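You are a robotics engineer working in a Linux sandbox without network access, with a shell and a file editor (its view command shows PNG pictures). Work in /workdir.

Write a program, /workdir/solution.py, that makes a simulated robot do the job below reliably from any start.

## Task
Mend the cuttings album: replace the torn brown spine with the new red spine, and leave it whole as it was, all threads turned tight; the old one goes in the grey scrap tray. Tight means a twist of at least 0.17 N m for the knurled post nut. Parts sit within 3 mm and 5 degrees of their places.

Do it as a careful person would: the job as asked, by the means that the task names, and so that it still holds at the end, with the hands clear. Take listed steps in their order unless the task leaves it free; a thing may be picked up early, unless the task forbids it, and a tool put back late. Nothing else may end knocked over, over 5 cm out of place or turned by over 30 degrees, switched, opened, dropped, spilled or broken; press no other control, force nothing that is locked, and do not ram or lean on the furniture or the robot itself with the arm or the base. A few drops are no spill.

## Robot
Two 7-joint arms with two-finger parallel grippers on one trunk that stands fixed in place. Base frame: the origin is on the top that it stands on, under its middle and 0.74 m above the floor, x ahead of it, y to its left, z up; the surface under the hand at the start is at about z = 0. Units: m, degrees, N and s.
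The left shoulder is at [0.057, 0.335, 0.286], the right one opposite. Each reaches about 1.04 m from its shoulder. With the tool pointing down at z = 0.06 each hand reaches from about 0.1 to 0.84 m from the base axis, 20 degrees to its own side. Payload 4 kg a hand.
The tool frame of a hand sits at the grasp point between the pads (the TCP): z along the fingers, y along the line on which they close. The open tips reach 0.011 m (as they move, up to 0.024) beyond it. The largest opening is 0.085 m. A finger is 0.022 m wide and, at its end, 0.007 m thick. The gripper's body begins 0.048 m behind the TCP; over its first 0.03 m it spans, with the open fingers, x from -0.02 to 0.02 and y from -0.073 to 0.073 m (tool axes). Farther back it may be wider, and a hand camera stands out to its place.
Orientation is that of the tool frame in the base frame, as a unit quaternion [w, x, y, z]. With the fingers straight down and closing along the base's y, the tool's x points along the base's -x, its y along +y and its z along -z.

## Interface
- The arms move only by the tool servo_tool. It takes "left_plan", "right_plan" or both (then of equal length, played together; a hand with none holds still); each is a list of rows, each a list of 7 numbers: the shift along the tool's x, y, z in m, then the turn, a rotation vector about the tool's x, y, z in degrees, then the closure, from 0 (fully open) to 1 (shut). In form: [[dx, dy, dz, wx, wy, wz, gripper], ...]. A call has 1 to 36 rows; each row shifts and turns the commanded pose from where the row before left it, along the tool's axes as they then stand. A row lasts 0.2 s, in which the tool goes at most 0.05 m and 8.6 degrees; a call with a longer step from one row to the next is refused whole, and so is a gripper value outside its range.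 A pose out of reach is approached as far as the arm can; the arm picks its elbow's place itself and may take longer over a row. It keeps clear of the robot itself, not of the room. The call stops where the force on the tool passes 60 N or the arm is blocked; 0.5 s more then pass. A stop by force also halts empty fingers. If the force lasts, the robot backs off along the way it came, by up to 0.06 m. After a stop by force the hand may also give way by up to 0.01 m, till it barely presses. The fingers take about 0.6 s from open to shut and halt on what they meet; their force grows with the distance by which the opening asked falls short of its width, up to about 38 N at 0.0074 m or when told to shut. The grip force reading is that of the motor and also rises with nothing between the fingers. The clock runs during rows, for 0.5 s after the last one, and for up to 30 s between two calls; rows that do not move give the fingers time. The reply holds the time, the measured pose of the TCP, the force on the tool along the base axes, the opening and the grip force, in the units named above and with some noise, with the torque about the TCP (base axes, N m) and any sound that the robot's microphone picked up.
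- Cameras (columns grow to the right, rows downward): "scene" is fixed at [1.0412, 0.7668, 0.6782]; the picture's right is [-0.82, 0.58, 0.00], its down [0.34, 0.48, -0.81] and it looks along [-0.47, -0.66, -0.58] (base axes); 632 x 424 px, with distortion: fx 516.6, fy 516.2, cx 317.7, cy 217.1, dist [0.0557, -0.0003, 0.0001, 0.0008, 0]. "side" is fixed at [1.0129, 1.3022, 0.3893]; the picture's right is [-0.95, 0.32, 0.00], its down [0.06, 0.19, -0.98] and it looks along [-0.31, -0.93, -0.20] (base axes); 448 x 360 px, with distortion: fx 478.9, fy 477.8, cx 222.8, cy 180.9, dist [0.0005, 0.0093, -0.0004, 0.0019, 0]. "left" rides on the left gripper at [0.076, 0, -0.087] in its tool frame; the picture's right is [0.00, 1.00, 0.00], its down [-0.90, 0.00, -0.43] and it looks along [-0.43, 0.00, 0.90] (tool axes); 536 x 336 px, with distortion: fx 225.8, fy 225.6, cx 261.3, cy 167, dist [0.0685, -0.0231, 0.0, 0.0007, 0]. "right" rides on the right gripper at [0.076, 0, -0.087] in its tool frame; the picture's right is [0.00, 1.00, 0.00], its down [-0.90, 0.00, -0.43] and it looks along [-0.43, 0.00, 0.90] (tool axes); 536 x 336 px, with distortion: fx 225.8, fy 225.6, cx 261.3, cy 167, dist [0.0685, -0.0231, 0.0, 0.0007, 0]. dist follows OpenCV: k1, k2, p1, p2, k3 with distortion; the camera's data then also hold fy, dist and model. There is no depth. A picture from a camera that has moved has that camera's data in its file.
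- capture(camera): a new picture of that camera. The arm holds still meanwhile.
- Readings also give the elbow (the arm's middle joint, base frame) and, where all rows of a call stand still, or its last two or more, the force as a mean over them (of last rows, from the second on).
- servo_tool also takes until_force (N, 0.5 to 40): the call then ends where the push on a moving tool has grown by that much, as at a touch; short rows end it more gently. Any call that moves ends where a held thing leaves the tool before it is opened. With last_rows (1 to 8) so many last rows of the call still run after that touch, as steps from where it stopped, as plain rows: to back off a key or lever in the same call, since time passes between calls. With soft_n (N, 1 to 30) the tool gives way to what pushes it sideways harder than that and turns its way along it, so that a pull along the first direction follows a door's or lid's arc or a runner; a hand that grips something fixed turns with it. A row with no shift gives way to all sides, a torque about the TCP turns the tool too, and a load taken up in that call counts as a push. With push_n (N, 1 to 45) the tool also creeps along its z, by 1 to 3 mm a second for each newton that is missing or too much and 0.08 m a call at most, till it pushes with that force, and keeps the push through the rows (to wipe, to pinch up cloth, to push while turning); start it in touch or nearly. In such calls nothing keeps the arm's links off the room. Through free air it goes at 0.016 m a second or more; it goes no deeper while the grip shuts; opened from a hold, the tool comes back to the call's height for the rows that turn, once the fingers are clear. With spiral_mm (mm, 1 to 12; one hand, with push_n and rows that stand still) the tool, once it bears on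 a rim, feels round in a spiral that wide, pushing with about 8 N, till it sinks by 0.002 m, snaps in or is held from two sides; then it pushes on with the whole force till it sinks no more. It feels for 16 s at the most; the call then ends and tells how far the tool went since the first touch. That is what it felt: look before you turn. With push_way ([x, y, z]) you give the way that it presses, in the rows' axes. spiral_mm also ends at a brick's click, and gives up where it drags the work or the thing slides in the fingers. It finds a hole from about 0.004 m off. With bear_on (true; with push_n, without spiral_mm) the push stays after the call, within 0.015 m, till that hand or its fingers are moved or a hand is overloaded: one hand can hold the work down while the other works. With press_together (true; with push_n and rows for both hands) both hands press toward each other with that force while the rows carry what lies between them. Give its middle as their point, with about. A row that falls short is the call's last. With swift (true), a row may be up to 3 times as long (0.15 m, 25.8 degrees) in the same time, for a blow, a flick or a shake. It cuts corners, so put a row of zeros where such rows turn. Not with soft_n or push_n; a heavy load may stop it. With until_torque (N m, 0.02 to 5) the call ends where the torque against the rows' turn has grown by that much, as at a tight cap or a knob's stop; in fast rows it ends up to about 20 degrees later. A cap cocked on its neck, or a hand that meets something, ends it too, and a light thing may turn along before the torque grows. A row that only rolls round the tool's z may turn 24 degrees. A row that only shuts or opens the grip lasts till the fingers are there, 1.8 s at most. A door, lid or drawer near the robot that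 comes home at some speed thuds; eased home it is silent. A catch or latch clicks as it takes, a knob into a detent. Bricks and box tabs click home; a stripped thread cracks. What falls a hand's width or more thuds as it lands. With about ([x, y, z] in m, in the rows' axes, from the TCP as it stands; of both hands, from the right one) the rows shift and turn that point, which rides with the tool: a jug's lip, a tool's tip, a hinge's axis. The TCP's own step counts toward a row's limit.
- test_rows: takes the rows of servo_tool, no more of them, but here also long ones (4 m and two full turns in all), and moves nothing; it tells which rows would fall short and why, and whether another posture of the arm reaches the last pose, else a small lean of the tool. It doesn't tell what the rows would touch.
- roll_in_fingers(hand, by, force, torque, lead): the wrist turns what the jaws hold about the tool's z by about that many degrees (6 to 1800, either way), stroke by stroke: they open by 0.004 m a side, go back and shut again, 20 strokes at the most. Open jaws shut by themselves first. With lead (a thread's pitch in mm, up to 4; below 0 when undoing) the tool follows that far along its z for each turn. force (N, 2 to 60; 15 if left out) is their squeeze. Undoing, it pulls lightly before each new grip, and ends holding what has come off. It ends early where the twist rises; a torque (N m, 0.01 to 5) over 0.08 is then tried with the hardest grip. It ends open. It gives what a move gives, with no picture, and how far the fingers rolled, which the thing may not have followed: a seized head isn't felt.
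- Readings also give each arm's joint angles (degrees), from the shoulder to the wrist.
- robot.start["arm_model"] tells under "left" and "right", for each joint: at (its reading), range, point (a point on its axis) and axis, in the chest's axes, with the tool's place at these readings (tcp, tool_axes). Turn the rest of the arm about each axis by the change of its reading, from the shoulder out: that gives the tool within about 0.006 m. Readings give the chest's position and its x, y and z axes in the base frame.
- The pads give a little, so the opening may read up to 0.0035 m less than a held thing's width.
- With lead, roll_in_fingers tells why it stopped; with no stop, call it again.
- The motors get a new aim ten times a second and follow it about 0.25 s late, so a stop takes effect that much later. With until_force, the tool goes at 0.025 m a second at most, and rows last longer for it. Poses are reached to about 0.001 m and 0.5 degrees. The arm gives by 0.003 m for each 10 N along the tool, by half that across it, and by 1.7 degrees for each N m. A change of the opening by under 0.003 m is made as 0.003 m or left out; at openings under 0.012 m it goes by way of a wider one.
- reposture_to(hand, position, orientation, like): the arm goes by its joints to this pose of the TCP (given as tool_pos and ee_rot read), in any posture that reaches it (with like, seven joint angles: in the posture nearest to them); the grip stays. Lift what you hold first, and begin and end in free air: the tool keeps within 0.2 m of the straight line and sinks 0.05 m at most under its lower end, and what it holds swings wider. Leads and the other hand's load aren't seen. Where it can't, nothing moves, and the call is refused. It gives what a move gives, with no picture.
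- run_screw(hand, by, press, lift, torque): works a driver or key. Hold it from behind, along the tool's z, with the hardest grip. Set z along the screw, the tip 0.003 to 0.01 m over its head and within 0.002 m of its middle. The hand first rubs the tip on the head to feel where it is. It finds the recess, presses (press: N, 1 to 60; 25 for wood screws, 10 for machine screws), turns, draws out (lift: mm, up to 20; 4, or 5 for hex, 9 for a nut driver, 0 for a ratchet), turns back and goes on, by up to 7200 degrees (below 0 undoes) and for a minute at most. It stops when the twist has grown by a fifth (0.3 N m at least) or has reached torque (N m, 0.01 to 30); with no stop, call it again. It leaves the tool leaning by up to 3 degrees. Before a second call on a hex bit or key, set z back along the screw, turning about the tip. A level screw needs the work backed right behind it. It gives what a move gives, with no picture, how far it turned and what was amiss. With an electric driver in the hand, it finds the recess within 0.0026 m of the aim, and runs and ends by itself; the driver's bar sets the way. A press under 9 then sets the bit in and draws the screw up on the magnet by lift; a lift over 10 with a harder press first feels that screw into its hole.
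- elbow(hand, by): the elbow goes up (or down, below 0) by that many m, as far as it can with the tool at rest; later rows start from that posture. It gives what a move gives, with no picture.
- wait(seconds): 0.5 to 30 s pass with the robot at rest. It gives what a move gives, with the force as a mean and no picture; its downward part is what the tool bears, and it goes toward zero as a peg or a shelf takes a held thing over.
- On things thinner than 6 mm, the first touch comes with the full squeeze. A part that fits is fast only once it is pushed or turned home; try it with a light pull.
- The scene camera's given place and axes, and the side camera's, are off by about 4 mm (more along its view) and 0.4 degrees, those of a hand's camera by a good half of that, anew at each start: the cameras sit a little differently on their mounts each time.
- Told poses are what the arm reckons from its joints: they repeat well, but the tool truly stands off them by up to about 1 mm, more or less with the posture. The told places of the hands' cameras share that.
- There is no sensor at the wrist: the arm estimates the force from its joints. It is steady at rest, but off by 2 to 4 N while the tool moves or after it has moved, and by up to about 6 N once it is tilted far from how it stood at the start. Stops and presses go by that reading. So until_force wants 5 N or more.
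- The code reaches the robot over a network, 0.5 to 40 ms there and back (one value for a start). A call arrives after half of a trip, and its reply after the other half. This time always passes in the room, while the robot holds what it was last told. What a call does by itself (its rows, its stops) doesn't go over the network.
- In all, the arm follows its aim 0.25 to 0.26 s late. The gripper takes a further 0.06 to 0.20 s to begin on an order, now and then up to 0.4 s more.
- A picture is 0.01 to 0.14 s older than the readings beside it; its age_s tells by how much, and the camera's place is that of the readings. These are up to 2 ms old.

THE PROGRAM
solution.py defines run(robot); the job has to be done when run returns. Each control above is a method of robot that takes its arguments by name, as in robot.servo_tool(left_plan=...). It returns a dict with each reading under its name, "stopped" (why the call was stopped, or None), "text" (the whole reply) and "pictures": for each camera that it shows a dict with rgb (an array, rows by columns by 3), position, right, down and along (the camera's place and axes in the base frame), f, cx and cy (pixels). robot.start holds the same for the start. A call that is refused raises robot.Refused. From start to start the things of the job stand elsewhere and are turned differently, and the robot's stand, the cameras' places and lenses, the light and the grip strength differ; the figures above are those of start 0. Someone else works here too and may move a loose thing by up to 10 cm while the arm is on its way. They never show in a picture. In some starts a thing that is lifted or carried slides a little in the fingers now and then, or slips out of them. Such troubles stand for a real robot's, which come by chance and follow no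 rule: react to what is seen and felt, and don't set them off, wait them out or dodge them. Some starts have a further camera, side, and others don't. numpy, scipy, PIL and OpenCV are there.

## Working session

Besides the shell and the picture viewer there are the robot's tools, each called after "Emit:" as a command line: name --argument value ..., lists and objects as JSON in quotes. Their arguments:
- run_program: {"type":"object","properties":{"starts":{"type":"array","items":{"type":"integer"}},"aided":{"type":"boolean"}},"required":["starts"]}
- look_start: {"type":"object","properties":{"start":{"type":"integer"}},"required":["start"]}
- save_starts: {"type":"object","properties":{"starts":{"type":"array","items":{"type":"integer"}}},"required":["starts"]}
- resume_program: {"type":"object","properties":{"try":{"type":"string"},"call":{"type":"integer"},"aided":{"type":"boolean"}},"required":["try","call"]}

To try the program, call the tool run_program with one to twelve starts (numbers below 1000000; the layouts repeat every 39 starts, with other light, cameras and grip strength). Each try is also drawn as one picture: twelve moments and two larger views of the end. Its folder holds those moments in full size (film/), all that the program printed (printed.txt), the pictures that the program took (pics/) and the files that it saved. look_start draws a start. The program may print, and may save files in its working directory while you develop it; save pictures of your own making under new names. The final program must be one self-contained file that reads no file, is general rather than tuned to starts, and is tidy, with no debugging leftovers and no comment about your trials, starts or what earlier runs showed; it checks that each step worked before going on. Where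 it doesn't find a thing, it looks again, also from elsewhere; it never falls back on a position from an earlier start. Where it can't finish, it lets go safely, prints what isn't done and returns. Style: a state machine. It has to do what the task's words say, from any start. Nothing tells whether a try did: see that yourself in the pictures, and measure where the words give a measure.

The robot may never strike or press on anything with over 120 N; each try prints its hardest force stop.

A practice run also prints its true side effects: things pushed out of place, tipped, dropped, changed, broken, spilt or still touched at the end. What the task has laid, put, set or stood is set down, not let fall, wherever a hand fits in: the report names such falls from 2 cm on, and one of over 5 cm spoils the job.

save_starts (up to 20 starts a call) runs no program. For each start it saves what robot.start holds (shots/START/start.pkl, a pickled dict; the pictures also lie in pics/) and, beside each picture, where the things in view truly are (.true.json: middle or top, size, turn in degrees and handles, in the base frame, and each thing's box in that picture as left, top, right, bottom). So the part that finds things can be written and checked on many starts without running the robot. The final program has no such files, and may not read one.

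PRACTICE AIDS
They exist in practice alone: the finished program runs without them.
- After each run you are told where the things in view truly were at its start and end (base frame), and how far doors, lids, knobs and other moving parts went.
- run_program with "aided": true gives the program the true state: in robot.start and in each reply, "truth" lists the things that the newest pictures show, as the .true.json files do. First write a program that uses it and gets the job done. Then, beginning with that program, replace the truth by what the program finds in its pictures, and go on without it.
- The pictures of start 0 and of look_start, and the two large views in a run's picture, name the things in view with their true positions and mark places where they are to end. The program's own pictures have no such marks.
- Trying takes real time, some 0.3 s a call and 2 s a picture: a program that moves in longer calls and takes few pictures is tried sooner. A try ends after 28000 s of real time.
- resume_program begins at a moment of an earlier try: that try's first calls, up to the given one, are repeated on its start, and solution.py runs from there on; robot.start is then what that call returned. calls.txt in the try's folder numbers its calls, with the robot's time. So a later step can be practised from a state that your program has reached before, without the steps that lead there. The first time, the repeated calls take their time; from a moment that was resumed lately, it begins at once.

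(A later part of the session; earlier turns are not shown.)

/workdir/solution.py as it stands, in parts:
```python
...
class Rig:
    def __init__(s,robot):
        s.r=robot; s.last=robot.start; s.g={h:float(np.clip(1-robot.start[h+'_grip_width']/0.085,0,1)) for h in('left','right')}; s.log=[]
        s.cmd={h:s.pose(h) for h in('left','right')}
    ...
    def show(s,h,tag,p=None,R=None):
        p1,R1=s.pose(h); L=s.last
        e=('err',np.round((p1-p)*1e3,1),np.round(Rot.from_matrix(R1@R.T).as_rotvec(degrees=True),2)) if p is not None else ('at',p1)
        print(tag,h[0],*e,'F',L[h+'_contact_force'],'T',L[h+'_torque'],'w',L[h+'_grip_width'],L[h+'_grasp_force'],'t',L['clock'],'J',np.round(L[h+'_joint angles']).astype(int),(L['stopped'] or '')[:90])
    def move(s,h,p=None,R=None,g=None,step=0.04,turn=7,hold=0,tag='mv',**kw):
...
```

```bash
cd /workdir; head -42 runs/004_start6/printed.txt | cut -c1-220
```

```text
mv l err [-0.3  1.1  0.8] [-0.11 -0.    0.03] F [-0.3, -0.4, 0.4] T [0.17, -0.19, 0.3] w 0.085 0.0 t 2.3 J [-10  44 -63  88  40  74 121] 
mv l err [0.4 0.1 0.5] [-0.    0.16 -0.03] F [0.1, -1.0, -0.4] T [0.21, -0.26, 0.25] w 0.085 0.1 t 6.2 J [  2  41 -37  94  28  55  40] 
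hold l err [0.3 0.2 0.4] [-0.    0.16 -0.03] F [0.2, -0.7, -0.4] T [0.17, -0.24, 0.25] w 0.085 0.1 t 6.9 J [  2  41 -37  94  28  55  40] 
hold l err [0.4 0.2 0.4] [-0.    0.16 -0.03] F [0.0, -1.1, -0.5] T [0.22, -0.26, 0.25] w 0.085 0.1 t 7.7 J [  2  41 -37  94  28  55  40] 
hold l err [0.4 0.2 0.4] [-0.    0.16 -0.03] F [0.2, -0.9, -0.6] T [0.21, -0.23, 0.25] w 0.085 0.1 t 8.4 J [  2  41 -37  94  28  55  40] 
mv l err [-0.4 -0.1 -0.9] [-0.08  0.08 -0.03] F [-0.4, -2.3, -1.4] T [0.31, -0.32, 0.23] w 0.085 0.0 t 9.1 J [  1  42 -36  97  30  51  41] 
  fix l err [-0.3 -0.7 -0.8] [-0.08  0.24 -0.05] F [-0.8, -2.4, -1.6] T [0.3, -0.33, 0.25] w 0.085 0.0 t 9.9 J [  1  41 -36  97  30  51  41] 
   -> l err [ 0.  -0.6  0.1] [-0.    0.16 -0.03] F [-0.8, -2.4, -1.6] T [0.3, -0.33, 0.25] w 0.085 0.0 t 9.9 J [  1  41 -36  97  30  51  41] 
  fix l err [ 0.5 -0.1 -0.6] [-0.08  0.4  -0.08] F [-0.8, -2.5, -2.0] T [0.27, -0.34, 0.24] w 0.085 0.0 t 10.6 J [  0  42 -36  97  30  51  41] 
   -> l err [0.8 0.6 0.2] [-0.    0.16 -0.03] F [-0.8, -2.5, -2.0] T [0.27, -0.34, 0.24] w 0.085 0.0 t 10.6 J [  0  42 -36  97  30  51  41] 
  fix l err [ 0.3 -0.1 -0.1] [-0.08 -0.24 -0.11] F [0.1, -1.2, -1.3] T [0.16, -0.11, 0.19] w 0.085 0.0 t 11.3 J [  1  41 -35  98  30  50  40] 
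   -> l err [-0.3  0.   0.5] [ 0.01 -0.65 -0.03] F [0.1, -1.2, -1.3] T [0.16, -0.11, 0.19] w 0.085 0.0 t 11.3 J [  1  41 -35  98  30  50  40] 
  fix l err [-0.2  0.   0.2] [-0.08 -0.08 -0.14] F [-0.3, -0.5, -1.6] T [0.04, -0.13, 0.15] w 0.085 0.1 t 12.1 J [  1  41 -36  97  30  51  41] 
   -> l err [-0.5  0.1  0.3] [-0.    0.16 -0.03] F [-0.3, -0.5, -1.6] T [0.04, -0.13, 0.15] w 0.085 0.1 t 12.1 J [  1  41 -36  97  30  51  41] 
mv l err [-0.   0.4 -0.1] [ 0.16  0.   -0.03] F [0.3, 1.3, 0.3] T [-0.06, -0.07, 0.38] w 0.085 0.0 t 12.8 J [  4  40 -35  99  29  50  37] 
  fix l err [-0.   0.1 -0.3] [ 0.16  0.16 -0.06] F [0.5, 1.5, 0.7] T [-0.09, -0.04, 0.38] w 0.085 0.2 t 13.5 J [  4  40 -36  99  29  50  37] 
   -> l err [-0.  -0.4 -0.2] [-0.    0.16 -0.03] F [0.5, 1.5, 0.7] T [-0.09, -0.04, 0.38] w 0.085 0.2 t 13.5 J [  4  40 -36  99  29  50  37] 
  fix l err [-0.  -0.2 -0.5] [ 0.16  0.33 -0.08] F [0.5, 1.3, 0.4] T [-0.07, -0.04, 0.38] w 0.085 0.1 t 14.3 J [  4  40 -36  99  29  50  37] 
   -> l err [-0.  -0.3 -0.2] [-0.    0.16 -0.03] F [0.5, 1.3, 0.4] T [-0.07, -0.04, 0.38] w 0.085 0.1 t 14.3 J [  4  40 -36  99  29  50  37] 
  fix l err [-0.1 -0.2 -0.8] [-0.16 -0.   -0.11] F [0.7, 1.5, 0.5] T [-0.05, -0.05, 0.31] w 0.085 0.0 t 15.0 J [  3  40 -36 100  29  49  37] 
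   -> l err [-0.1 -0.1 -0.3] [-0.32 -0.33 -0.03] F [0.7, 1.5, 0.5] T [-0.05, -0.05, 0.31] w 0.085 0.0 t 15.0 J [  3  40 -36 100  29  49  37] 
  fix l err [-0.1 -0.6  0.2] [-0.16  0.16 -0.14] F [0.4, 1.6, 0.0] T [-0.24, -0.07, 0.17] w 0.085 0.0 t 15.8 J [  4  40 -36  99  29  50  37] 
   -> l err [-0.  -0.4  1. ] [-0.    0.16 -0.03] F [0.4, 1.6, 0.0] T [-0.24, -0.07, 0.17] w 0.085 0.0 t 15.8 J [  4  40 -36  99  29  50  37] 
grip 0.040 l at [0.4751 0.1244 0.1008] F [0.6, 1.4, -0.1] T [-0.22, -0.04, 0.18] w 0.0398 0.1 t 16.9 J [  4  40 -36  99  29  50  37] 
mv l err [-0.2  0.   0.1] [-0.24  0.08 -0.03] F [-0.1, -0.4, -0.8] T [0.04, -0.23, 0.24] w 0.0398 0.0 t 17.8 J [ -7  39 -37 101  29  50  47] 
mv l err [ 0.  -0.4 -0.3] [-0.    0.16 -0.03] F [-1.0, 0.4, 1.2] T [0.12, -0.4, 0.16] w 0.0398 0.0 t 18.6 J [ -6  41 -34 102  31  46  45] 
  fix l err [ 0.5  0.1 -0.9] [-0.    0.32 -0.06] F [-1.9, -0.2, 0.8] T [0.17, -0.45, 0.14] w 0.0398 0.1 t 19.3 J [ -6  41 -34 102  31  46  45] 
   -> l err [ 0.5  0.5 -0.6] [-0.    0.16 -0.03] F [-1.9, -0.2, 0.8] T [0.17, -0.45, 0.14] w 0.0398 0.1 t 19.3 J [ -6  41 -34 102  31  46  45] 
  fix l err [ 0.2 -0.4  0.1] [ 0.08 -0.08 -0.08] F [-1.6, 0.5, 0.1] T [-0.01, -0.49, 0.25] w 0.0398 0.0 t 20.1 J [ -5  41 -34 103  31  46  44] 
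   -> l err [-0.3 -0.5  1. ] [ 0.08 -0.4  -0.03] F [-1.6, 0.5, 0.1] T [-0.01, -0.49, 0.25] w 0.0398 0.0 t 20.1 J [ -5  41 -34 103  31  46  44] 
  fix l err [ 0.4  0.  -0.5] [-0.08  0.24  0.05] F [-1.5, 0.1, -0.4] T [-0.02, -0.42, 0.21] w 0.0398 0.0 t 20.9 J [ -6  42 -34 102  31  46  45] 
   -> l err [ 0.2  0.4 -0.6] [-0.16  0.32  0.13] F [-1.5, 0.1, -0.4] T [-0.02, -0.42, 0.21] w 0.0398 0.0 t 20.9 J [ -6  42 -34 102  31  46  45] 
['fingers rolled: -821.0', 'strokes: 6']
rolled l at [0.493  0.1994 0.0817] F [-1.5, 0.4, -0.9] T [-0.05, -0.51, 0.07] w 0.0371 0.0 t 89.5 J [  50   45   53  105  -44   53 -168] 
['fingers rolled: -720.0', 'strokes: 5']
rolled l at [0.4935 0.1991 0.0843] F [-1.9, 0.5, -1.4] T [0.09, -0.53, 0.07] w 0.0371 0.1 t 157.5 J [  51   45   54  104  -44   54 -168] 
['fingers rolled: -540.0', 'strokes: 4', 'stopped: it has come off its thread and is still held']
rolled l at [0.4929 0.1996 0.0908] F [-0.3, 1.1, -0.1] T [-0.05, -0.27, 0.01] w 0.0242 33.3 t 207.5 J [  53   46   57  104  -45   57 -166] it has come off its thread and is still held
['stopped', 'text', 'clock', 'chest position', 'chest axes', 'fingers rolled', 'strokes', 'truth', 'pictures']
mv l err [ 0.4 -0.2  0.5] [0. 0. 0.] F [-0.7, 0.1, 0.0] T [0.01, -0.26, 0.07] w 0.0242 20.5 t 208.7 J [  54   44   59  103  -43   59 -168] 
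mv l err [62.   1.6  0.9] [  0.41  -0.08 -39.05] F [-0.2, 0.2, -0.5] T [0.07, -0.27, 0.19] w 0.0242 20.6 t 210.9 J [  62   90  121  116  -76  118 -175] 
mv l err [60.1  2.1  1.4] [  0.33   0.   -39.46] F [-1.1, 0.6, 0.9] T [-0.11, -0.27, 0.24] w 0.0242 19.7 t 211.9 J [  63   96  118  118  -82  117 -175] 
```

View /workdir/runs/004_start6/film.png

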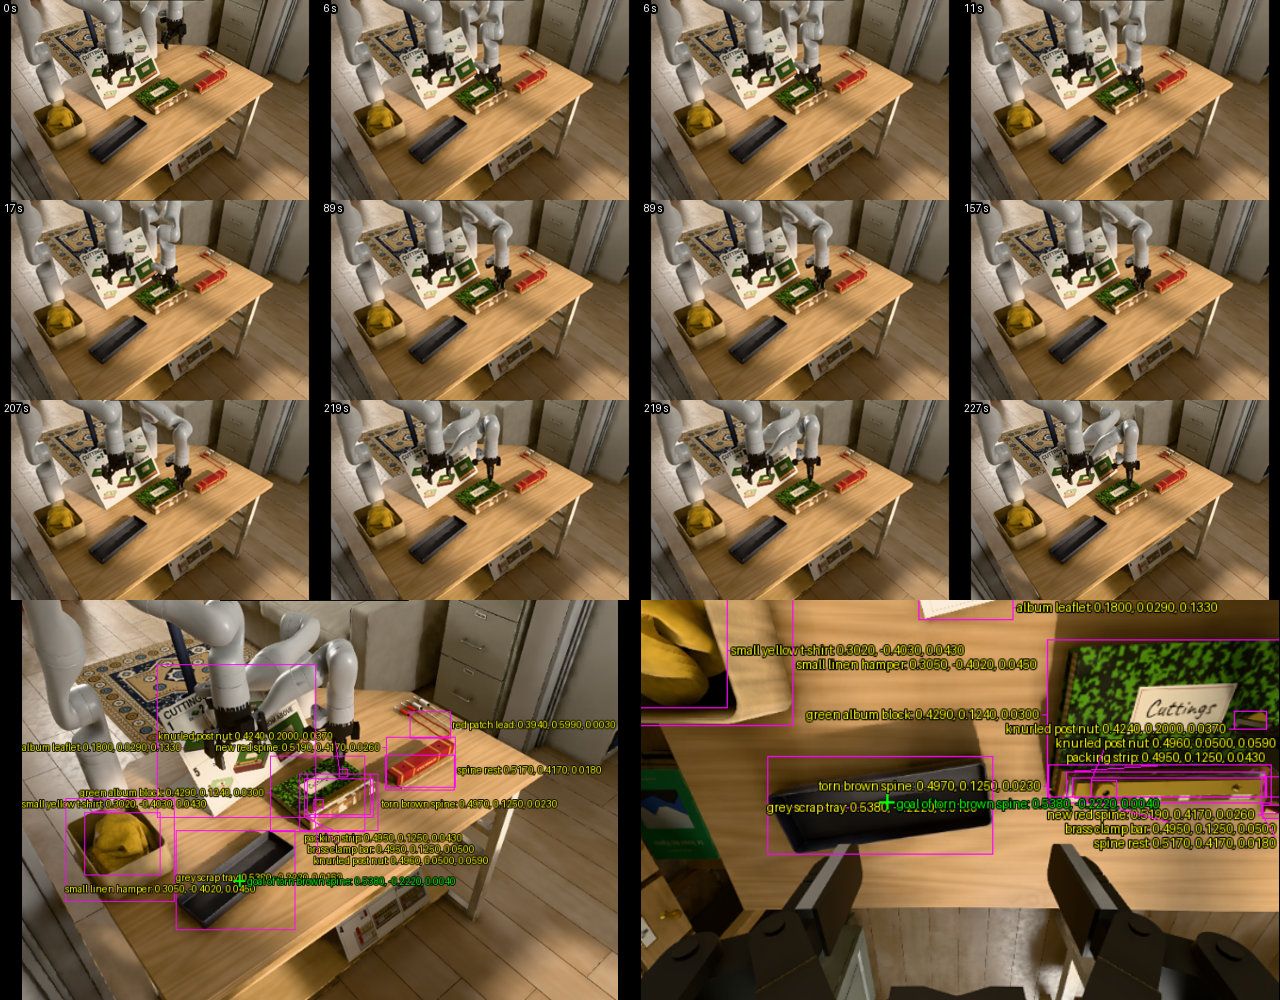

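```bash
cd /workdir; ls -la --time-style=full-iso runs/004_start6 | cut -c30-; cat runs/004_start6/calls.txt | sed -n 20,36p
cat > dev/kin.py <<'E'
import numpy as np
from scipy.spatial.transform import Rotation as Rot
def rodrigues(k,a):
    K=np.array([[0,-k[2],k[1]],[k[2],0,-k[0]],[-k[1],k[0],0]])
    return np.eye(3)+np.sin(a)*K+(1-np.cos(a))*K@K
class Chain:
    def __init__(s,start,h):
        m=start['arm_model'][h]; C=np.array(start['chest axes']).T; o=np.array(start['chest position'])
        s.at=np.array(m['at']); s.rng=np.array(m['range'])
        s.pt=np.array(m['point'])@C.T+o; ax=np.array(m['axis'])@C.T; s.ax=ax/np.linalg.norm(ax,axis=1)[:,None]
        s.tcp=C@m['tcp']+o; s.R=Rot.from_matrix(C@np.array(m['tool_axes']).T).as_matrix()
    def fk(s,q):
        R=np.eye(3); t=np.zeros(3); P=[];A=[]
        for p,a,d in zip(s.pt,s.ax,np.radians(q-s.at)):
            P.append(R@p+t); A.append(R@a); Q=rodrigues(a,d); t=t+R@(p-Q@p); R=R@Q
        return R@s.tcp+t,R@s.R,np.array(P),np.array(A)
E
python3 - <<'E'
import sys,pickle; sys.path.insert(0,'/workdir/dev')
from kin import *
np.set_printoptions(precision=4,suppress=True,linewidth=160)
st=pickle.load(open('/workdir/shots/6/start.pkl','rb'))
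for h in('left','right'):
    c=Chain(st,h); p,R,P,A=c.fk(np.zeros(7)); print(h,p);print(R);print(np.c_[P,A]); print(c.rng.tolist())
c=Chain(st,'left')
for l in pickle.load(open('/workdir/runs/004_start6/log.pkl','rb')):
    r=l['read']; p,R,P,A=c.fk(np.array(r['left_joint angles'])); print(l['tag'],(p-r['left_tool_pos'])*1e3,P[3],r['left_elbow'], r.get("left joints allow a turn about the tool's z of"))
E
```

```text
096 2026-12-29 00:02:25.068410402 +0000 .
096 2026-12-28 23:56:39.764395838 +0000 ..
094 1970-01-01 00:00:00.000000000 +0000 calls.txt
096 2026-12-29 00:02:25.060410402 +0000 film
485 1970-01-01 00:00:00.000000000 +0000 film.png
299 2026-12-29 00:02:07.160409647 +0000 log.pkl
096 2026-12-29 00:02:07.156395880 +0000 pics
815 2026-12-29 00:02:06.741181073 +0000 printed.txt
595 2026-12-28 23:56:39.772096466 +0000 solution.py
20 20.1 s servo_tool
21 20.9 s servo_tool
22 20.9 s capture
23 89.5 s roll_in_fingers
24 89.5 s capture
25 157.5 s roll_in_fingers
26 157.5 s capture
27 207.5 s roll_in_fingers
28 207.5 s capture
29 208.7 s servo_tool
30 208.7 s capture
31 210.9 s servo_tool
32 211.9 s servo_tool
33 212.6 s servo_tool
34 213.7 s servo_tool
35 214.8 s servo_tool
36 214.8 s capture
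left [0.0598 0.3288 1.3301]
[[-1.      0.0001 -0.0001]
 [-0.0001 -1.      0.0001]
 [-0.0001  0.0001  1.    ]]
[[ 0.0599  0.33    0.1572  0.      0.     -1.    ]
 [ 0.0599  0.3354  0.2855  0.      1.      0.    ]
 [ 0.0599  0.3418  0.496   0.      0.      1.    ]
 [ 0.0599  0.3354  0.7063 -0.      1.     -0.0001]
 [ 0.0599  0.329   0.9147 -0.0001  0.0001  1.    ]
 [ 0.0599  0.3289  1.0206 -0.      1.     -0.0001]
 [ 0.0598  0.3287  1.1881 -0.0001  0.0001  1.    ]]
[[-175.0, 175.0], [-126.0, 126.0], [-175.0, 175.0], [2.0, 145.0], [-175.0, 175.0], [-117.0, 117.0], [-175.0, 175.0]]
right [ 0.06   -0.3286  1.3302]
[[-1.      0.0002  0.0001]
 [-0.0002 -1.      0.0001]
 [ 0.0001  0.0001  1.    ]]
[[ 0.0599 -0.33    0.1572  0.      0.      1.    ]
 [ 0.0599 -0.3354  0.2855 -0.0001  1.      0.    ]
 [ 0.0599 -0.3417  0.4959 -0.      0.     -1.    ]
 [ 0.0599 -0.3353  0.7063 -0.0002  1.     -0.    ]
 [ 0.0599 -0.329   0.9147 -0.0001  0.     -1.    ]
 [ 0.0599 -0.3288  1.0207 -0.0002  1.     -0.    ]
 [ 0.06   -0.3286  1.1881 -0.0001 -0.0001 -1.    ]]
[[-175.0, 175.0], [-126.0, 126.0], [-175.0, 175.0], [2.0, 145.0], [-175.0, 175.0], [-117.0, 117.0], [-175.0, 175.0]]
nut [ 0.0703  0.1144 -0.406 ] [0.3345 0.3644 0.6026] [0.3339, 0.364, 0.603] [160.0, -300.0]
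rolled [-0.1731  0.0968 -0.6439] [0.2585 0.1056 0.5811] [0.2579, 0.1059, 0.582] None
rolled [ 0.1063 -0.8327 -0.2393] [0.2552 0.0992 0.5784] [0.255, 0.0991, 0.5791] None
rolled [-0.2056  0.086  -0.2423] [0.252  0.0925 0.575 ] [0.2521, 0.092, 0.5751] None
lifted [ 0.0256 -0.1986  0.0473] [0.2425 0.0966 0.5844] [0.2431, 0.0969, 0.584] [360.0, -20.0]
parked [ 0.3455  0.4402 -0.0814] [ 0.2621 -0.0387  0.3079] [0.2619, -0.0391, 0.3082] [360.0, 0.0]
nut [ 0.3475  0.3022 -0.2249] [ 0.2596 -0.0403  0.2668] [0.259, -0.0399, 0.2671] [360.0, 0.0]
rolled [ 0.0558  0.1729 -0.5495] [ 0.2596 -0.0403  0.2668] [0.259, -0.0399, 0.2671] None
lifted [ 0.0825 -0.2985 -0.2445] [ 0.2599 -0.0406  0.2867] [0.2599, -0.04, 0.2868] [360.0, 0.0]
parked [ 0.039  -0.0472 -0.3459] [ 0.254  -0.041   0.2411] [0.254, -0.041, 0.2411] [360.0, 0.0]
```

```bash
cd /workdir; cat > dev/truth.py <<'E'
import json,pickle,numpy as np
def start(s): return pickle.load(open(f'/workdir/shots/{s}/start.pkl','rb'))
def truth(s):
    out={}
    for cam in('scene','side','left','right'):
        for t in json.load(open(f'/workdir/shots/{s}/pics/000_{cam}.true.json'))['things']:
            if 'centre' in t: out.setdefault(t['name'],t)
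    return out
E
python3 - <<'E'
import sys; sys.path.insert(0,'/workdir/dev')
from truth import *
S={'L':np.array([.06,.33,.2858]),'R':np.array([.06,-.33,.2858])}
def d(h,p,z): return np.linalg.norm(np.r_[p[:2],z+0.3095]-S[h])
print('s  nutA L R | nutB L R | centre L R | red L R | tray L R | album-leaflet, album-tray, album-red')
for s in range(39):
    t=truth(s); b=t['brass clamp bar']; c=np.array(b['centre']); y=np.radians(b['yaw']); a=np.array([np.cos(y),np.sin(y),0])
    f=lambda p,z:'%.2f %.2f |'%(d('L',p,z),d('R',p,z))
    r=np.array(t['new red spine']['centre']); tr=np.array(t['grey scrap tray']['centre']); al=np.array(t['green album block']['centre'])
    print('%2d'%s,f(c+.075*a,.085),f(c-.075*a,.085),f(c,.09),f(r,.06),f(tr,.06),np.round([np.linalg.norm((al-q)[:2]) for q in (t['album leaflet']['centre'],tr,r)],2))
E
```

```text
s  nutA L R | nutB L R | centre L R | red L R | tray L R | album-leaflet, album-tray, album-red
 0 0.58 0.77 | 0.66 0.71 | 0.62 0.74 | 0.55 0.93 | 0.74 0.50 | [0.37 0.33 0.33]
 1 0.55 0.67 | 0.68 0.67 | 0.62 0.67 | 0.46 0.82 | 0.79 0.45 | [0.33 0.33 0.34]
 2 0.60 0.74 | 0.58 0.60 | 0.59 0.67 | 0.56 0.96 | 0.71 0.47 | [0.31 0.33 0.36]
 3 0.67 0.67 | 0.78 0.64 | 0.72 0.66 | 0.38 0.68 | 0.91 0.51 | [0.35 0.35 0.36]
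 4 0.55 0.72 | 0.58 0.60 | 0.56 0.66 | 0.52 0.93 | 0.72 0.44 | [0.26 0.35 0.35]
 5 0.51 0.76 | 0.52 0.62 | 0.51 0.69 | 0.52 0.98 | 0.67 0.52 | [0.28 0.31 0.35]
 6 0.47 0.69 | 0.53 0.59 | 0.49 0.64 | 0.47 0.88 | 0.73 0.50 | [0.25 0.36 0.31]
 7 0.52 0.67 | 0.60 0.58 | 0.56 0.62 | 0.51 0.84 | 0.78 0.49 | [0.29 0.34 0.3 ]
 8 0.64 0.72 | 0.70 0.63 | 0.67 0.67 | 0.46 0.79 | 0.80 0.50 | [0.37 0.3  0.3 ]
 9 0.58 0.72 | 0.56 0.58 | 0.56 0.65 | 0.54 0.96 | 0.72 0.47 | [0.32 0.35 0.38]
10 0.52 0.72 | 0.55 0.60 | 0.53 0.66 | 0.48 0.91 | 0.70 0.49 | [0.27 0.32 0.32]
11 0.66 0.77 | 0.74 0.71 | 0.70 0.74 | 0.52 0.83 | 0.78 0.49 | [0.42 0.32 0.29]
12 0.63 0.78 | 0.62 0.65 | 0.62 0.71 | 0.44 0.87 | 0.72 0.49 | [0.31 0.33 0.32]
13 0.59 0.71 | 0.72 0.71 | 0.65 0.71 | 0.46 0.85 | 0.79 0.48 | [0.37 0.32 0.38]
14 0.65 0.61 | 0.71 0.51 | 0.68 0.56 | 0.52 0.78 | 0.87 0.45 | [0.32 0.32 0.36]
15 0.52 0.62 | 0.61 0.53 | 0.56 0.57 | 0.52 0.83 | 0.82 0.48 | [0.27 0.35 0.33]
16 0.60 0.76 | 0.64 0.66 | 0.62 0.71 | 0.53 0.91 | 0.75 0.50 | [0.34 0.33 0.32]
17 0.64 0.69 | 0.66 0.57 | 0.65 0.63 | 0.56 0.92 | 0.80 0.48 | [0.32 0.32 0.39]
18 0.70 0.68 | 0.80 0.65 | 0.75 0.66 | 0.54 0.75 | 0.86 0.47 | [0.42 0.3  0.31]
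19 0.47 0.73 | 0.49 0.60 | 0.48 0.67 | 0.40 0.90 | 0.66 0.49 | [0.28 0.34 0.32]
20 0.58 0.69 | 0.69 0.66 | 0.64 0.67 | 0.45 0.78 | 0.83 0.50 | [0.37 0.34 0.3 ]
21 0.57 0.68 | 0.70 0.67 | 0.63 0.67 | 0.45 0.81 | 0.79 0.46 | [0.31 0.31 0.34]
22 0.26 0.54 | 0.35 0.63 | 0.30 0.58 | 0.17 0.57 | 0.64 0.80 | [0.31 0.36 0.38]
23 0.74 0.71 | 0.81 0.64 | 0.77 0.68 | 0.43 0.72 | 0.89 0.47 | [0.37 0.35 0.38]
24 0.59 0.78 | 0.68 0.73 | 0.63 0.75 | 0.44 0.89 | 0.72 0.49 | [0.35 0.32 0.36]
25 0.25 0.60 | 0.39 0.63 | 0.32 0.61 | 0.21 0.48 | 0.65 0.82 | [0.33 0.38 0.31]
26 0.64 0.81 | 0.65 0.69 | 0.64 0.75 | 0.52 0.96 | 0.70 0.50 | [0.33 0.32 0.36]
27 0.53 0.74 | 0.61 0.68 | 0.57 0.70 | 0.46 0.89 | 0.75 0.52 | [0.26 0.34 0.33]
28 0.63 0.81 | 0.69 0.73 | 0.66 0.76 | 0.44 0.86 | 0.69 0.48 | [0.41 0.31 0.33]
29 0.57 0.64 | 0.60 0.51 | 0.58 0.57 | 0.48 0.80 | 0.78 0.39 | [0.27 0.36 0.3 ]
30 0.67 0.68 | 0.78 0.66 | 0.72 0.67 | 0.52 0.76 | 0.85 0.47 | [0.34 0.32 0.3 ]
31 0.63 0.65 | 0.76 0.65 | 0.69 0.65 | 0.51 0.78 | 0.88 0.48 | [0.36 0.35 0.34]
32 0.66 0.77 | 0.73 0.70 | 0.69 0.73 | 0.45 0.79 | 0.77 0.44 | [0.43 0.36 0.29]
33 0.61 0.67 | 0.63 0.55 | 0.62 0.61 | 0.49 0.88 | 0.80 0.46 | [0.32 0.34 0.4 ]
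34 0.63 0.74 | 0.69 0.65 | 0.66 0.69 | 0.56 0.87 | 0.81 0.49 | [0.33 0.35 0.3 ]
35 0.52 0.61 | 0.60 0.52 | 0.56 0.56 | 0.48 0.85 | 0.79 0.44 | [0.25 0.34 0.38]
36 0.63 0.69 | 0.69 0.60 | 0.66 0.65 | 0.38 0.78 | 0.79 0.45 | [0.37 0.32 0.37]
37 0.68 0.74 | 0.73 0.66 | 0.70 0.70 | 0.47 0.78 | 0.82 0.50 | [0.37 0.32 0.3 ]
38 0.62 0.67 | 0.73 0.64 | 0.68 0.65 | 0.46 0.74 | 0.81 0.44 | [0.32 0.31 0.31]
```

```bash
cd /workdir; mkdir -p src; cat > src/a_geom.py <<'E'
"""Mend the cuttings album: swap the torn brown spine for the new red one."""
import itertools

import cv2
import numpy as np
from scipy.spatial.transform import Rotation

X, Y, Z = np.eye(3)


# ---------------------------------------------------------------- geometry

def turn(vector):
    """Rotation matrix of a rotation vector in degrees."""
    return cv2.Rodrigues(np.radians(np.asarray(vector, float)))[0]


def turn_of(matrix):
    """Rotation vector, in degrees, of a rotation matrix."""
    return Rotation.from_matrix(matrix).as_rotvec(degrees=True)


def frame(position=(0, 0, 0), rotation=np.eye(3)):
    pose = np.eye(4)
    pose[:3, :3], pose[:3, 3] = rotation, position
    return pose


def shift(x=0.0, y=0.0, z=0.0):
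    return frame((x, y, z))


def spin(axis, degrees):
    return frame(rotation=turn(axis * degrees))


def inverse(pose):
    return frame(-pose[:3, :3].T @ pose[:3, 3], pose[:3, :3].T)


def apply(pose, points):
    return np.asarray(points, float) @ pose[:3, :3].T + pose[:3, 3]


def heading(pose):
    return np.degrees(np.arctan2(pose[1, 0], pose[0, 0]))


def tilt(pose):
    return np.degrees(np.arccos(np.clip(pose[2, 2], -1, 1)))


def wrap(degrees):
    return (degrees + 180.0) % 360.0 - 180.0


def gap(a, b):
    """Distance in m and angle in degrees between two poses."""
    return np.linalg.norm(a[:3, 3] - b[:3, 3]), np.linalg.norm(turn_of(a[:3, :3].T @ b[:3, :3]))


def at_height(pose, z):
    return shift(z=z - pose[2, 3]) @ pose


def unit(vector):
    return vector / np.linalg.norm(vector, axis=-1, keepdims=True)


class Trouble(Exception):
    """A step did not go as planned."""


E
cat > src/b_arm.py <<'E'
# ---------------------------------------------------------------- arms

FULL_OPENING = 0.085
FINGERS_DOWN = frame(rotation=np.diag([-1.0, 1.0, -1.0]))
ELBOW_OUT = 12.0


def tip_reach(opening):
    """How far the finger tips stand beyond the TCP at this opening."""
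    return float(np.interp(opening, [0, .015, .025, .033, .044, .055, .07, .085],
                           [.0243, .0245, .0241, .0234, .0222, .0203, .0165, .0111]))


class Chain:
    """Kinematics of one arm."""

    def __init__(self, start, side):
        model = start["arm_model"][side]
        chest = frame(start["chest position"], np.array(start["chest axes"]).T)
        self.zero, self.limits = np.array(model["at"]), np.array(model["range"])
        self.points = apply(chest, model["point"])
        self.axes = unit(np.array(model["axis"]) @ chest[:3, :3].T)
        self.tool = chest @ frame(model["tcp"], turn(turn_of(np.array(model["tool_axes"]).T)))
        self.outward = 1.0 if side == "left" else -1.0
        self.shoulder = np.r_[self.points[0, :2], self.points[1, 2]]

    def forward(self, joints):
        pose, points, axes = np.eye(4), [], []
        for point, axis, angle in zip(self.points, self.axes, joints - self.zero):
            points.append(apply(pose, point))
            axes.append(pose[:3, :3] @ axis)
            rotation = turn(axis * angle)
            pose = pose @ frame(point - rotation @ point, rotation)
        return pose @ self.tool, np.array(points), np.array(axes)

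    def swivel(self, points):
        """Outward lean of the elbow about the line from shoulder to wrist, in degrees."""
        line = unit(points[5] - self.shoulder)
        side = unit(np.cross(Z, line))
        arm = points[3] - self.shoulder
        return np.degrees(np.arctan2(self.outward * (arm @ side), arm @ np.cross(line, side)))

    def step(self, joints, goal, swivel=None):
        """One least-motion step towards a pose; returns the joints and the error before it."""
        pose, points, axes = self.forward(joints)
        error = np.r_[goal[:3, 3] - pose[:3, 3], np.radians(turn_of(goal[:3, :3] @ pose[:3, :3].T))]
        rows = np.c_[np.cross(axes, pose[:3, 3] - points), axes].T
        if swivel is not None:
            line = unit(points[5] - self.shoulder)
            across = np.cross(points[3] - self.shoulder, line)
            moves = np.cross(axes, points[3] - points) * (np.arange(7) < 3)[:, None]
            rows = np.r_[rows, [self.outward * moves @ unit(across)]]
            error = np.r_[error, np.radians(swivel - self.swivel(points)) * np.linalg.norm(across)]
        change = np.degrees(rows.T @ np.linalg.solve(rows @ rows.T + 1e-5 * np.eye(len(rows)), error))
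        return joints + change * min(1.0, 25.0 / (np.abs(change).max() + 1e-9)), np.linalg.norm(error[:6])

    def stretch(self, pose):
        """Distance from the shoulder to the wrist with the tool at this pose."""
        return np.linalg.norm(apply(pose, [0, 0, -0.3095]) - self.shoulder)

    def margin(self, joints):
        return np.min(np.r_[joints - self.limits[:, 0], self.limits[:, 1] - joints])

    def solve(self, pose, swivel=ELBOW_OUT):
        """Elbow-up joints for a pose, or None where it is out of reach."""
        if not 0.255 < self.stretch(pose) < 0.726:
            return None
        way = apply(pose, [0, 0, -0.3095]) - self.shoulder
        joints = np.array([np.degrees(np.arctan2(way[1], way[0])) * self.axes[0, 2], 40, 0, 80, 0, 60, 0.0])
        reached = self.forward(joints)[0]
        about = reached[:3, :3].T @ pose[:3, :3]
        joints[6] = np.degrees(np.arctan2(about[1, 0], about[0, 0])) * np.sign(self.axes[6] @ self.tool[:3, 2])
        for count in range(40):
            joints, error = self.step(joints, pose, swivel)
            if error < 2e-4 and count > 5:
                return wrap(joints)
        return None

    def follow(self, joints, poses):
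        """Joints after a path of poses, and the least distance to a joint limit on it."""
        least = 360.0
        for pose in poses:
            for _ in range(2):
                joints, _ = self.step(joints, pose)
            least = min(least, self.margin(joints))
        return joints, least


def path_between(a, b, step, degrees, extra_turns=0):
    """Poses on the straight way from a to b, rolling the short way plus whole extra turns."""
    change = a[:3, :3].T @ b[:3, :3]
    bend = np.cross(Z, change[:, 2])
    bend = bend / (np.linalg.norm(bend) + 1e-12) * np.degrees(np.arccos(np.clip(change[2, 2], -1, 1)))
    roll = heading(turn(bend).T @ change) + 360.0 * extra_turns
    way = b[:3, 3] - a[:3, 3]
    count = int(max(1, np.ceil(np.linalg.norm(way) / step), np.ceil(np.hypot(roll, np.linalg.norm(bend)) / degrees)))
    return [frame(a[:3, 3] + way * t, a[:3, :3] @ turn(bend * t) @ turn(Z * roll * t))
            for t in np.arange(1, count + 1) / count]


class Arm:
    """One arm, moved by absolute poses of its tool."""

    def __init__(self, cell, side):
        self.cell, self.side = cell, side
        self.chain = Chain(cell.robot.start, side)
        self.aim = self.pose
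        self.closure = float(np.clip(1 - self.opening / FULL_OPENING, 0, 1))

    def reading(self, name):
        return self.cell.readings[f"{self.side}_{name}"]

    @property
    def pose(self):
        w, x, y, z = self.reading("ee_rot")
        return frame(self.reading("tool_pos"), Rotation.from_quat([x, y, z, w]).as_matrix())

    @property
    def joints(self):
        return np.array(self.reading("joint angles"), float)

    @property
    def opening(self):
        return self.reading("grip_width")

    @property
    def force(self):
        return np.array(self.reading("contact_force"), float)

    def call(self, name, **arguments):
        reply = self.cell.call(name, hand=self.side, **arguments)
        self.aim = self.pose
        return reply

    def play(self, steps, **options):
        """Run through (pose, closure) steps; returns why the arm stopped early, or None."""
        for first in range(0, len(steps), 36):
            rows = []
            for pose, closure in steps[first:first + 36]:
                change = inverse(self.aim) @ pose
                rows.append(np.round([*change[:3, 3], *turn_of(change[:3, :3]), closure], 7).tolist())
                self.aim, self.closure = pose, closure
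            stopped = self.cell.call("servo_tool", **{f"{self.side}_plan": rows}, **options)["stopped"]
            if stopped or gap(self.aim, self.pose)[0] > 0.015:
                self.aim = self.pose
                return stopped or "the pose was not reached"
        return None

    def route(self, goals, step=0.045, degrees=8.0):
        """Poses through the goals, each turn taken the way round that the joints allow."""
        poses, pose, joints = [], self.aim, self.joints
        for goal in goals:
            ways = []
            for extra in (0, -1, 1):
                leg = path_between(pose, goal, step, degrees, extra)
                end, least = self.chain.follow(joints, leg[::max(1, len(leg) // 24)] + [goal])
                ways.append((least, leg, end))
                if least > min(4.0, self.chain.margin(joints) - 1.0):
                    break
            _, leg, joints = max(ways, key=lambda way: way[0])
            poses, pose = poses + leg, goal
        return poses

    def move(self, *goals, step=0.045, degrees=8.0, **options):
        return self.play([(pose, self.closure) for pose in self.route(goals, step, degrees)], **options)

    def settle(self, goal, tolerance=0.0004, tries=3):
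        """Creep up to a pose until the readings agree with it."""
        for _ in range(tries):
            miss = goal[:3, 3] - self.pose[:3, 3]
            if np.linalg.norm(miss[:2]) < tolerance and abs(miss[2]) < 2 * tolerance:
                return
            self.move(shift(*np.clip(0.7 * miss, -0.002, 0.002)) @ self.aim)

    def grip(self, opening):
        self.play([(self.aim, float(np.clip(1 - opening / FULL_OPENING, 0, 1)))])

    def reposture(self, pose, joints):
        x, y, z, w = Rotation.from_matrix(pose[:3, :3]).as_quat()
        self.call("reposture_to", position=pose[:3, 3].tolist(), orientation=[w, x, y, z], like=joints.tolist())
        self.aim = pose


class Cell:
    """The robot with its latest readings."""

    def __init__(self, robot):
        self.robot, self.readings = robot, dict(robot.start)
        self.arms = {side: Arm(self, side) for side in ("left", "right")}

    def call(self, name, **arguments):
        reply = getattr(self.robot, name)(**arguments)
        self.readings.update({key: value for key, value in reply.items() if key.startswith(("left_", "right_", "clock"))})
        return reply


E
cat > dev/dbg.py <<'E'
import pickle,time
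np.set_printoptions(precision=4,suppress=True,linewidth=170)
LOG=[]
def things(r,name): return [t for t in r['truth'] if t['name']==name and 'centre' in t]
def extra(r): return [l for l in r['text'].split('\n') if not l.startswith(('left_','right_','chest','clock'))]
def show(arm,tag):
    e=(arm.pose[:3,3]-arm.aim[:3,3])*1e3
    print(f"{tag:14s}{arm.side[0]} t={arm.cell.readings['clock']:.1f} p={arm.pose[:3,3]} e={np.round(e,1)} F={arm.force} T={arm.reading('torque')} w={arm.opening} g={arm.reading('grasp_force')} J={np.round(arm.joints).astype(int)} sw={arm.chain.swivel(arm.chain.forward(arm.joints)[1]):.0f}")
def snap(cell,c,tag):
    r=cell.robot.capture(camera=c); p=dict(r['pictures'][c]); p.update(tag=tag,cam=c,truth=r.get('truth'),read={k:v for k,v in cell.readings.items() if k.startswith(('left_','right_','clock'))})
    LOG.append(p); pickle.dump(LOG,open('log.pkl','wb')); return p
E
cat > dev/e3.py <<'E'
def run(robot):
    cell=Cell(robot); arm=cell.arms['left']; ch=arm.chain
    bar=things(robot.start,'brass clamp bar')[0]; A=shift(*bar['centre'][:2],0)@spin(Z,bar['yaw'])
    def tool(x,y,z,yaw=0): return A@shift(x,y,z)@spin(Z,yaw)@FINGERS_DOWN
    R=cell.arms['right']; R.move(shift(0.40,-0.42,0.3)@FINGERS_DOWN)
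    g=tool(0,0.02,0.15,-90); arm.reposture(g,ch.solve(g)); show(arm,'repost'); snap(cell,'left','cal')
    for yaw in (0,90,180):
        g=tool(0,0.05,0.15,yaw); q=ch.solve(g); arm.reposture(g,q); show(arm,'repost'); print(np.round(q)); snap(cell,'left','cal')
    for sgn in (1,-1):
        g=tool(0.075*sgn,0,0.12); q=ch.solve(g); 
        mid=g@spin(Z,-q[6]); q=ch.solve(mid); arm.reposture(mid,q); show(arm,'mid'); arm.grip(0.034)
        top=mid@spin(Z,144); arm.move(top); show(arm,'wound')
        z=0.0552+tip_reach(0.025); top=at_height(top,z); arm.move(top); arm.settle(top); show(arm,'down')
        shut=1-0.019/0.085; opn=1-0.032/0.085
        for k in range(6):
            base=arm.aim; steps=[(base,shut)]
            for i in range(1,13): steps.append((base@spin(Z,-24*i)@shift(z=-0.001*24*i/360),shut))
            end=steps[-1][0]; 
            try: s=arm.play(steps+[(end,shut)])
            except robot.Refused as e:
                print('refused',e); arm.aim=base; steps=[(base,shut)]+[(base@spin(Z,-24*i),shut) for i in range(1,13)]; end=steps[-1][0]@shift(z=-0.0008); s=arm.play(steps+[(end,shut)])
            show(arm,'stroke'); 
            s2=arm.play([(end,opn)]+[(end@spin(Z,24*i),opn) for i in range(1,13)]); show(arm,' back')
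            if s or s2: print(s,s2)
        p=snap(cell,'left','six'); print(things(p,'knurled post nut'),things(p,'green album block'))
        r=arm.call('roll_in_fingers',by=-700,force=20,lead=-1.0); print(extra(r)); show(arm,'rolled')
        arm.closure=shut; arm.move(shift(z=0.02)@arm.aim,step=0.01); snap(cell,'left','lifted'); show(arm,'lifted')
        g=tool(0.075*sgn,0.135,0.10); arm.move(g); show(arm,'carried'); snap(cell,'left','carried')
        arm.move(at_height(g,0.064)); print(arm.move(at_height(g,0.05),step=0.004,until_force=6)); show(arm,'set')
        arm.grip(0.04); arm.move(at_height(g,0.12)); snap(cell,'left','parked')
        arm.call('elbow',by=0.3); show(arm,'elbow')
    for name,w,top,th,y in (('bar',0.018,0.054,0.008,0.102),('strip',0.026,0.046,0.006,0.060)):
        g=tool(0,0,0.10); arm.move(g); snap(cell,'left',name+' on stack'); arm.grip(w+0.012)
        g=tool(0,0,top-th+0.001+tip_reach(w)); arm.move(g); arm.settle(g); arm.grip(w-0.008); show(arm,name+' gripped'); snap(cell,'left',name+' gripped')
        print(arm.move(shift(z=0.065-top+th)@g,step=0.005)); show(arm,'lifted'); snap(cell,'left',name+' lifted')
        g2=tool(0,y,arm.aim[2,3]); arm.move(g2,step=0.03); snap(cell,'left',name+' carried')
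        arm.move(at_height(g2,0.038+tip_reach(w))); print(arm.move(at_height(g2,0.028+tip_reach(w)),step=0.004,until_force=6)); show(arm,'set')
        arm.grip(w+0.010); arm.move(at_height(g2,0.11)); snap(cell,'left',name+' parked')
    g=tool(0,-0.002,0.10); arm.move(g); snap(cell,'left','spine on stack'); arm.grip(0.056)
    g=tool(0,-0.002,0.033+tip_reach(0.044)); arm.move(g); arm.settle(g); arm.grip(0.035); show(arm,'spine gripped'); snap(cell,'left','spine gripped')
    print(arm.move(shift(z=0.033)@g,step=0.005)); show(arm,'lifted'); snap(cell,'left','spine lifted'); snap(cell,'scene','spine lifted')
    arm.move(shift(z=0.02)@A@shift(y=-0.06)@inverse(A)@arm.aim); snap(cell,'left','bare'); show(arm,'away')
    R.move(A@shift(-0.12,0.06,0.09)@spin(Z,-30)@FINGERS_DOWN); p=snap(cell,'right','bare')
E
cat src/a_geom.py src/b_arm.py dev/dbg.py dev/e3.py > solution.py
python3 - <<'E'
import sys,time; sys.path.insert(0,'/workdir/dev')
exec(open('/workdir/solution.py').read())
from truth import *
st=start(6)
for side in('left','right'):
    ch=Chain(st,side)
    for p in ((0.5,0.1,0.1),(0.7,0.1,0.1),(0.3,0.12,.1),(-0.04,.22,.06)):
      for yaw in (0,90,180):
        g=shift(*p)@spin(Z,yaw)@FINGERS_DOWN; t=time.time(); q=ch.solve(g)
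        print(side,p,yaw,None if q is None else (np.round(q),round(ch.swivel(ch.forward(q)[1]))),round(time.time()-t,3))
E
```

```text
left (0.5, 0.1, 0.1) 0 (array([ 17.,  40., -16.,  93.,  14.,  50., 141.]), 12) 0.003
left (0.5, 0.1, 0.1) 90 (array([ 17.,  40., -16.,  93.,  14.,  50.,  51.]), 12) 0.002
left (0.5, 0.1, 0.1) 180 (array([ 17.,  40., -16.,  93.,  14.,  50., -39.]), 12) 0.003
left (0.7, 0.1, 0.1) 0 (array([ 17.,  63., -10.,  40.,   9.,  77., 157.]), 12) 0.002
left (0.7, 0.1, 0.1) 90 (array([ 17.,  63., -10.,  40.,   9.,  77.,  67.]), 12) 0.003
left (0.7, 0.1, 0.1) 180 (array([ 17.,  63., -10.,  40.,   9.,  77., -23.]), 12) 0.002
left (0.3, 0.12, 0.1) 0 (array([ 21.,  24., -26., 126.,  19.,  33., 119.]), 12) 0.002
left (0.3, 0.12, 0.1) 90 (array([ 21.,  24., -26., 126.,  19.,  33.,  29.]), 12) 0.002
left (0.3, 0.12, 0.1) 180 (array([ 21.,  24., -26., 126.,  19.,  33., -61.]), 12) 0.002
left (-0.04, 0.22, 0.06) 0 None 0.0
left (-0.04, 0.22, 0.06) 90 None 0.0
left (-0.04, 0.22, 0.06) 180 None 0.0
right (0.5, 0.1, 0.1) 0 (array([ 39.,  53., -13.,  63.,  11.,  65., 129.]), 12) 0.002
right (0.5, 0.1, 0.1) 90 (array([  39.,   53.,  -13.,   63.,   11.,   65., -141.]), 12) 0.002
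right (0.5, 0.1, 0.1) 180 (array([ 39.,  53., -13.,  63.,  11.,  65., -51.]), 12) 0.002
right (0.7, 0.1, 0.1) 0 None 0.0
right (0.7, 0.1, 0.1) 90 None 0.0
right (0.7, 0.1, 0.1) 180 None 0.0
right (0.3, 0.12, 0.1) 0 (array([ 52.,  41., -16.,  90.,  13.,  51., 107.]), 12) 0.002
right (0.3, 0.12, 0.1) 90 (array([  52.,   41.,  -16.,   90.,   13.,   51., -163.]), 12) 0.002
right (0.3, 0.12, 0.1) 180 (array([ 52.,  41., -16.,  90.,  13.,  51., -73.]), 12) 0.002
right (-0.04, 0.22, 0.06) 0 (array([ 93.,  49., -14.,  80.,  13.,  52.,  70.]), 12) 0.002
right (-0.04, 0.22, 0.06) 90 (array([ 93.,  49., -14.,  80.,  13.,  52., 160.]), 12) 0.002
right (-0.04, 0.22, 0.06) 180 (array([  93.,   49.,  -14.,   80.,   13.,   52., -110.]), 12) 0.002
```

Emit:
run_program --starts '[6]' --aided true

```text
start 6: the program ran to its end; ended at 266 s after 119 calls; force stops 0; side effects: ca torn is still touched; picture: runs/005_start6/film.png
truly, at the start (base frame, m): green album block middle [0.429, 0.124, 0.03], turned 91.0 degrees; new red spine middle [0.519, 0.417, 0.026], turned 91.0 degrees; packing strip middle [0.495, 0.125, 0.043], turned 91.0 degrees; brass clamp bar middle [0.495, 0.125, 0.05], turned 91.0 degrees; knurled post nut middle [0.496, 0.05, 0.059], turned 91.0 degrees; knurled post nut middle [0.494, 0.2, 0.059], turned 91.0 degrees; torn brown spine middle [0.497, 0.125, 0.023], turned 91.0 degrees; grey scrap tray top [0.538, -0.222, 0.004], turned 99.0 degrees; grey scrap tray middle [0.538, -0.222, 0.015], turned 99.0 degrees; album leaflet middle [0.197, 0.027, 0.133], turned 98.0 degrees; spine rest middle [0.517, 0.417, 0.018], turned 91.0 degrees; small yellow t-shirt middle [0.302, -0.403, 0.043], its own corners (two of the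 hem, then the upper outer ends) [[0.364, -0.415, 0.007], [0.285, -0.428, 0.007], [0.278, -0.335, 0.026], [0.357, -0.46, 0.006]], the middle of its top edge [0.211, -0.349, 0.006], 15% lying open; small linen hamper middle [0.305, -0.402, 0.045], turned 90.0 degrees
truly, at the end (base frame, m): green album block middle [0.429, 0.123, 0.03], turned 91.0 degrees; new red spine middle [0.519, 0.417, 0.026], turned 91.0 degrees; packing strip middle [0.435, 0.124, 0.035], turned 91.0 degrees; brass clamp bar middle [0.395, 0.122, 0.036], turned 91.0 degrees; knurled post nut middle [0.362, 0.046, 0.037], turned 83.0 degrees; knurled post nut middle [0.358, 0.198, 0.037], turned 82.0 degrees; torn brown spine middle [0.557, 0.127, 0.076], turned 91.0 degrees; grey scrap tray top [0.538, -0.222, 0.004], turned 99.0 degrees; album leaflet middle [0.197, 0.027, 0.133], turned 98.0 degrees; grey scrap tray middle [0.538, -0.222, 0.015], turned 99.0 degrees; spine rest middle [0.517, 0.417, 0.018], turned 91.0 degrees; walnut parts tray middle [0.43, -0.005, -0.259], turned 90.0 degrees; birch parts tray middle [0.46, 0.24, -0.259], turned 90.0 degrees; recorder deck middle [0.465, -0.265, -0.222], turned 90.0 degrees; small yellow t-shirt middle [0.302, -0.403, 0.043], its own corners (two of the hem, then the upper outer ends) [[0.364, -0.415, 0.007], [0.285, -0.428, 0.007], [0.278, -0.335, 0.026], [0.357, -0.46, 0.006]], the middle of its top edge [0.211, -0.349, 0.006], 15% lying open; small linen hamper middle [0.305, -0.402, 0.045], turned 90.0 degrees
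9 0.1129] e=[0.1 0.  0.8] F=[ 0.8 -0.7 -1.9] T=[0.27, 0.01, -0.03] w=0.025 g=20.5 J=[  43   40   16   88  -13   54 -146] sw=-10
carried       l t=223.0 p=[0.3619 0.0467 0.0993] e=[ 0.6 -1.  -0.7] F=[-0.7 -0.2 -0.7] T=[0.01, -0.19, 0.14] w=0.025 g=20.2 J=[ 16  37 -41 109  34  47  14] sw=25
stopped in row 3 (left hand): the force on the tool changed by as much as was asked; the commanded pose now lies on the row's line, as far along as the tool got
set           l t=225.0 p=[0.3607 0.0466 0.0602] e=[0. 0. 0.] F=[-0.8  0.2  1.8] T=[-0.03, -0.28, 0.25] w=0.025 g=19.8 J=[ 18  41 -37 111  37  41  11] sw=25
elbow         l t=229.0 p=[0.3618 0.0483 0.1201] e=[0. 0. 0.] F=[-0.9 -1.3  1.4] T=[0.21, -0.23, 0.12] w=0.0398 g=0.1 J=[ 37  28  -8 108   5  44  42] sw=5
bar gripped   l t=235.4 p=[0.495  0.1248 0.0718] e=[ 0.3 -0.1 -0.1] F=[-2.6 -1.   0.8] T=[0.01, -0.3, 0.37] w=0.0179 g=26.3 J=[20 40 -8 98  7 43 58] sw=6
None
lifted        l t=236.8 p=[0.4953 0.1249 0.0903] e=[ 0.3 -0.1 -0.1] F=[-1.3 -1.4 -2.3] T=[0.13, -0.33, 0.27] w=0.0179 g=26.4 J=[20 38 -8 97  7 46 58] sw=6
stopped in row 3 (left hand): the force on the tool changed by as much as was asked; the commanded pose now lies on the row's line, as far along as the tool got
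set           l t=240.2 p=[0.3941 0.1228 0.058 ] e=[0. 0. 0.] F=[-1.7  0.4 -1.5] T=[-0.08, -0.48, 0.15] w=0.0179 g=26.6 J=[ 27  34  -7 116   7  31  50] sw=5
strip gripped l t=249.0 p=[0.4944 0.1253 0.0652] e=[-0.8  0.7  0.2] F=[-2.2  0.4 -0.5] T=[-0.04, -0.6, 0.13] w=0.0261 g=32.8 J=[20 40 -8 98  8 42 58] sw=6
None
lifted        l t=250.6 p=[0.4944 0.1259 0.0899] e=[-0.6  0.9 -0.1] F=[-0.2 -1.6 -0.6] T=[0.19, -0.29, 0.21] w=0.0261 g=32.2 J=[19 38 -8 97  7 46 58] sw=7
stopped in row 3 (left hand): the force on the tool changed by as much as was asked; the commanded pose now lies on the row's line, as far along as the tool got
set           l t=253.9 p=[0.4346 0.1243 0.0573] e=[0. 0. 0.] F=[-2.   0.6  1.6] T=[-0.19, -0.64, 0.23] w=0.0261 g=32.7 J=[ 24  36  -7 109   7  35  54] sw=5
spine gripped l t=260.4 p=[0.4969 0.125  0.0547] e=[-0.1 -0.  -0.5] F=[-1.3 -0.2 -0.7] T=[-0.06, -0.38, 0.17] w=0.0437 g=32.4 J=[20 42 -7 97  7 42 58] sw=6
None
lifted        l t=262.4 p=[0.4975 0.1249 0.0881] e=[ 0.5 -0.1 -0.1] F=[-2.  -1.6 -2.3] T=[0.16, -0.59, -0.02] w=0.0437 g=32.5 J=[20 38 -8 96  7 46 58] sw=6
away          l t=263.5 p=[0.5577 0.1267 0.1071] e=[ 0.7  0.6 -1.1] F=[-2.  -1.6 -2.2] T=[0.13, -0.54, 0.06] w=0.0437 g=32.3 J=[17 43 -8 83  7 56 62] sw=7
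```

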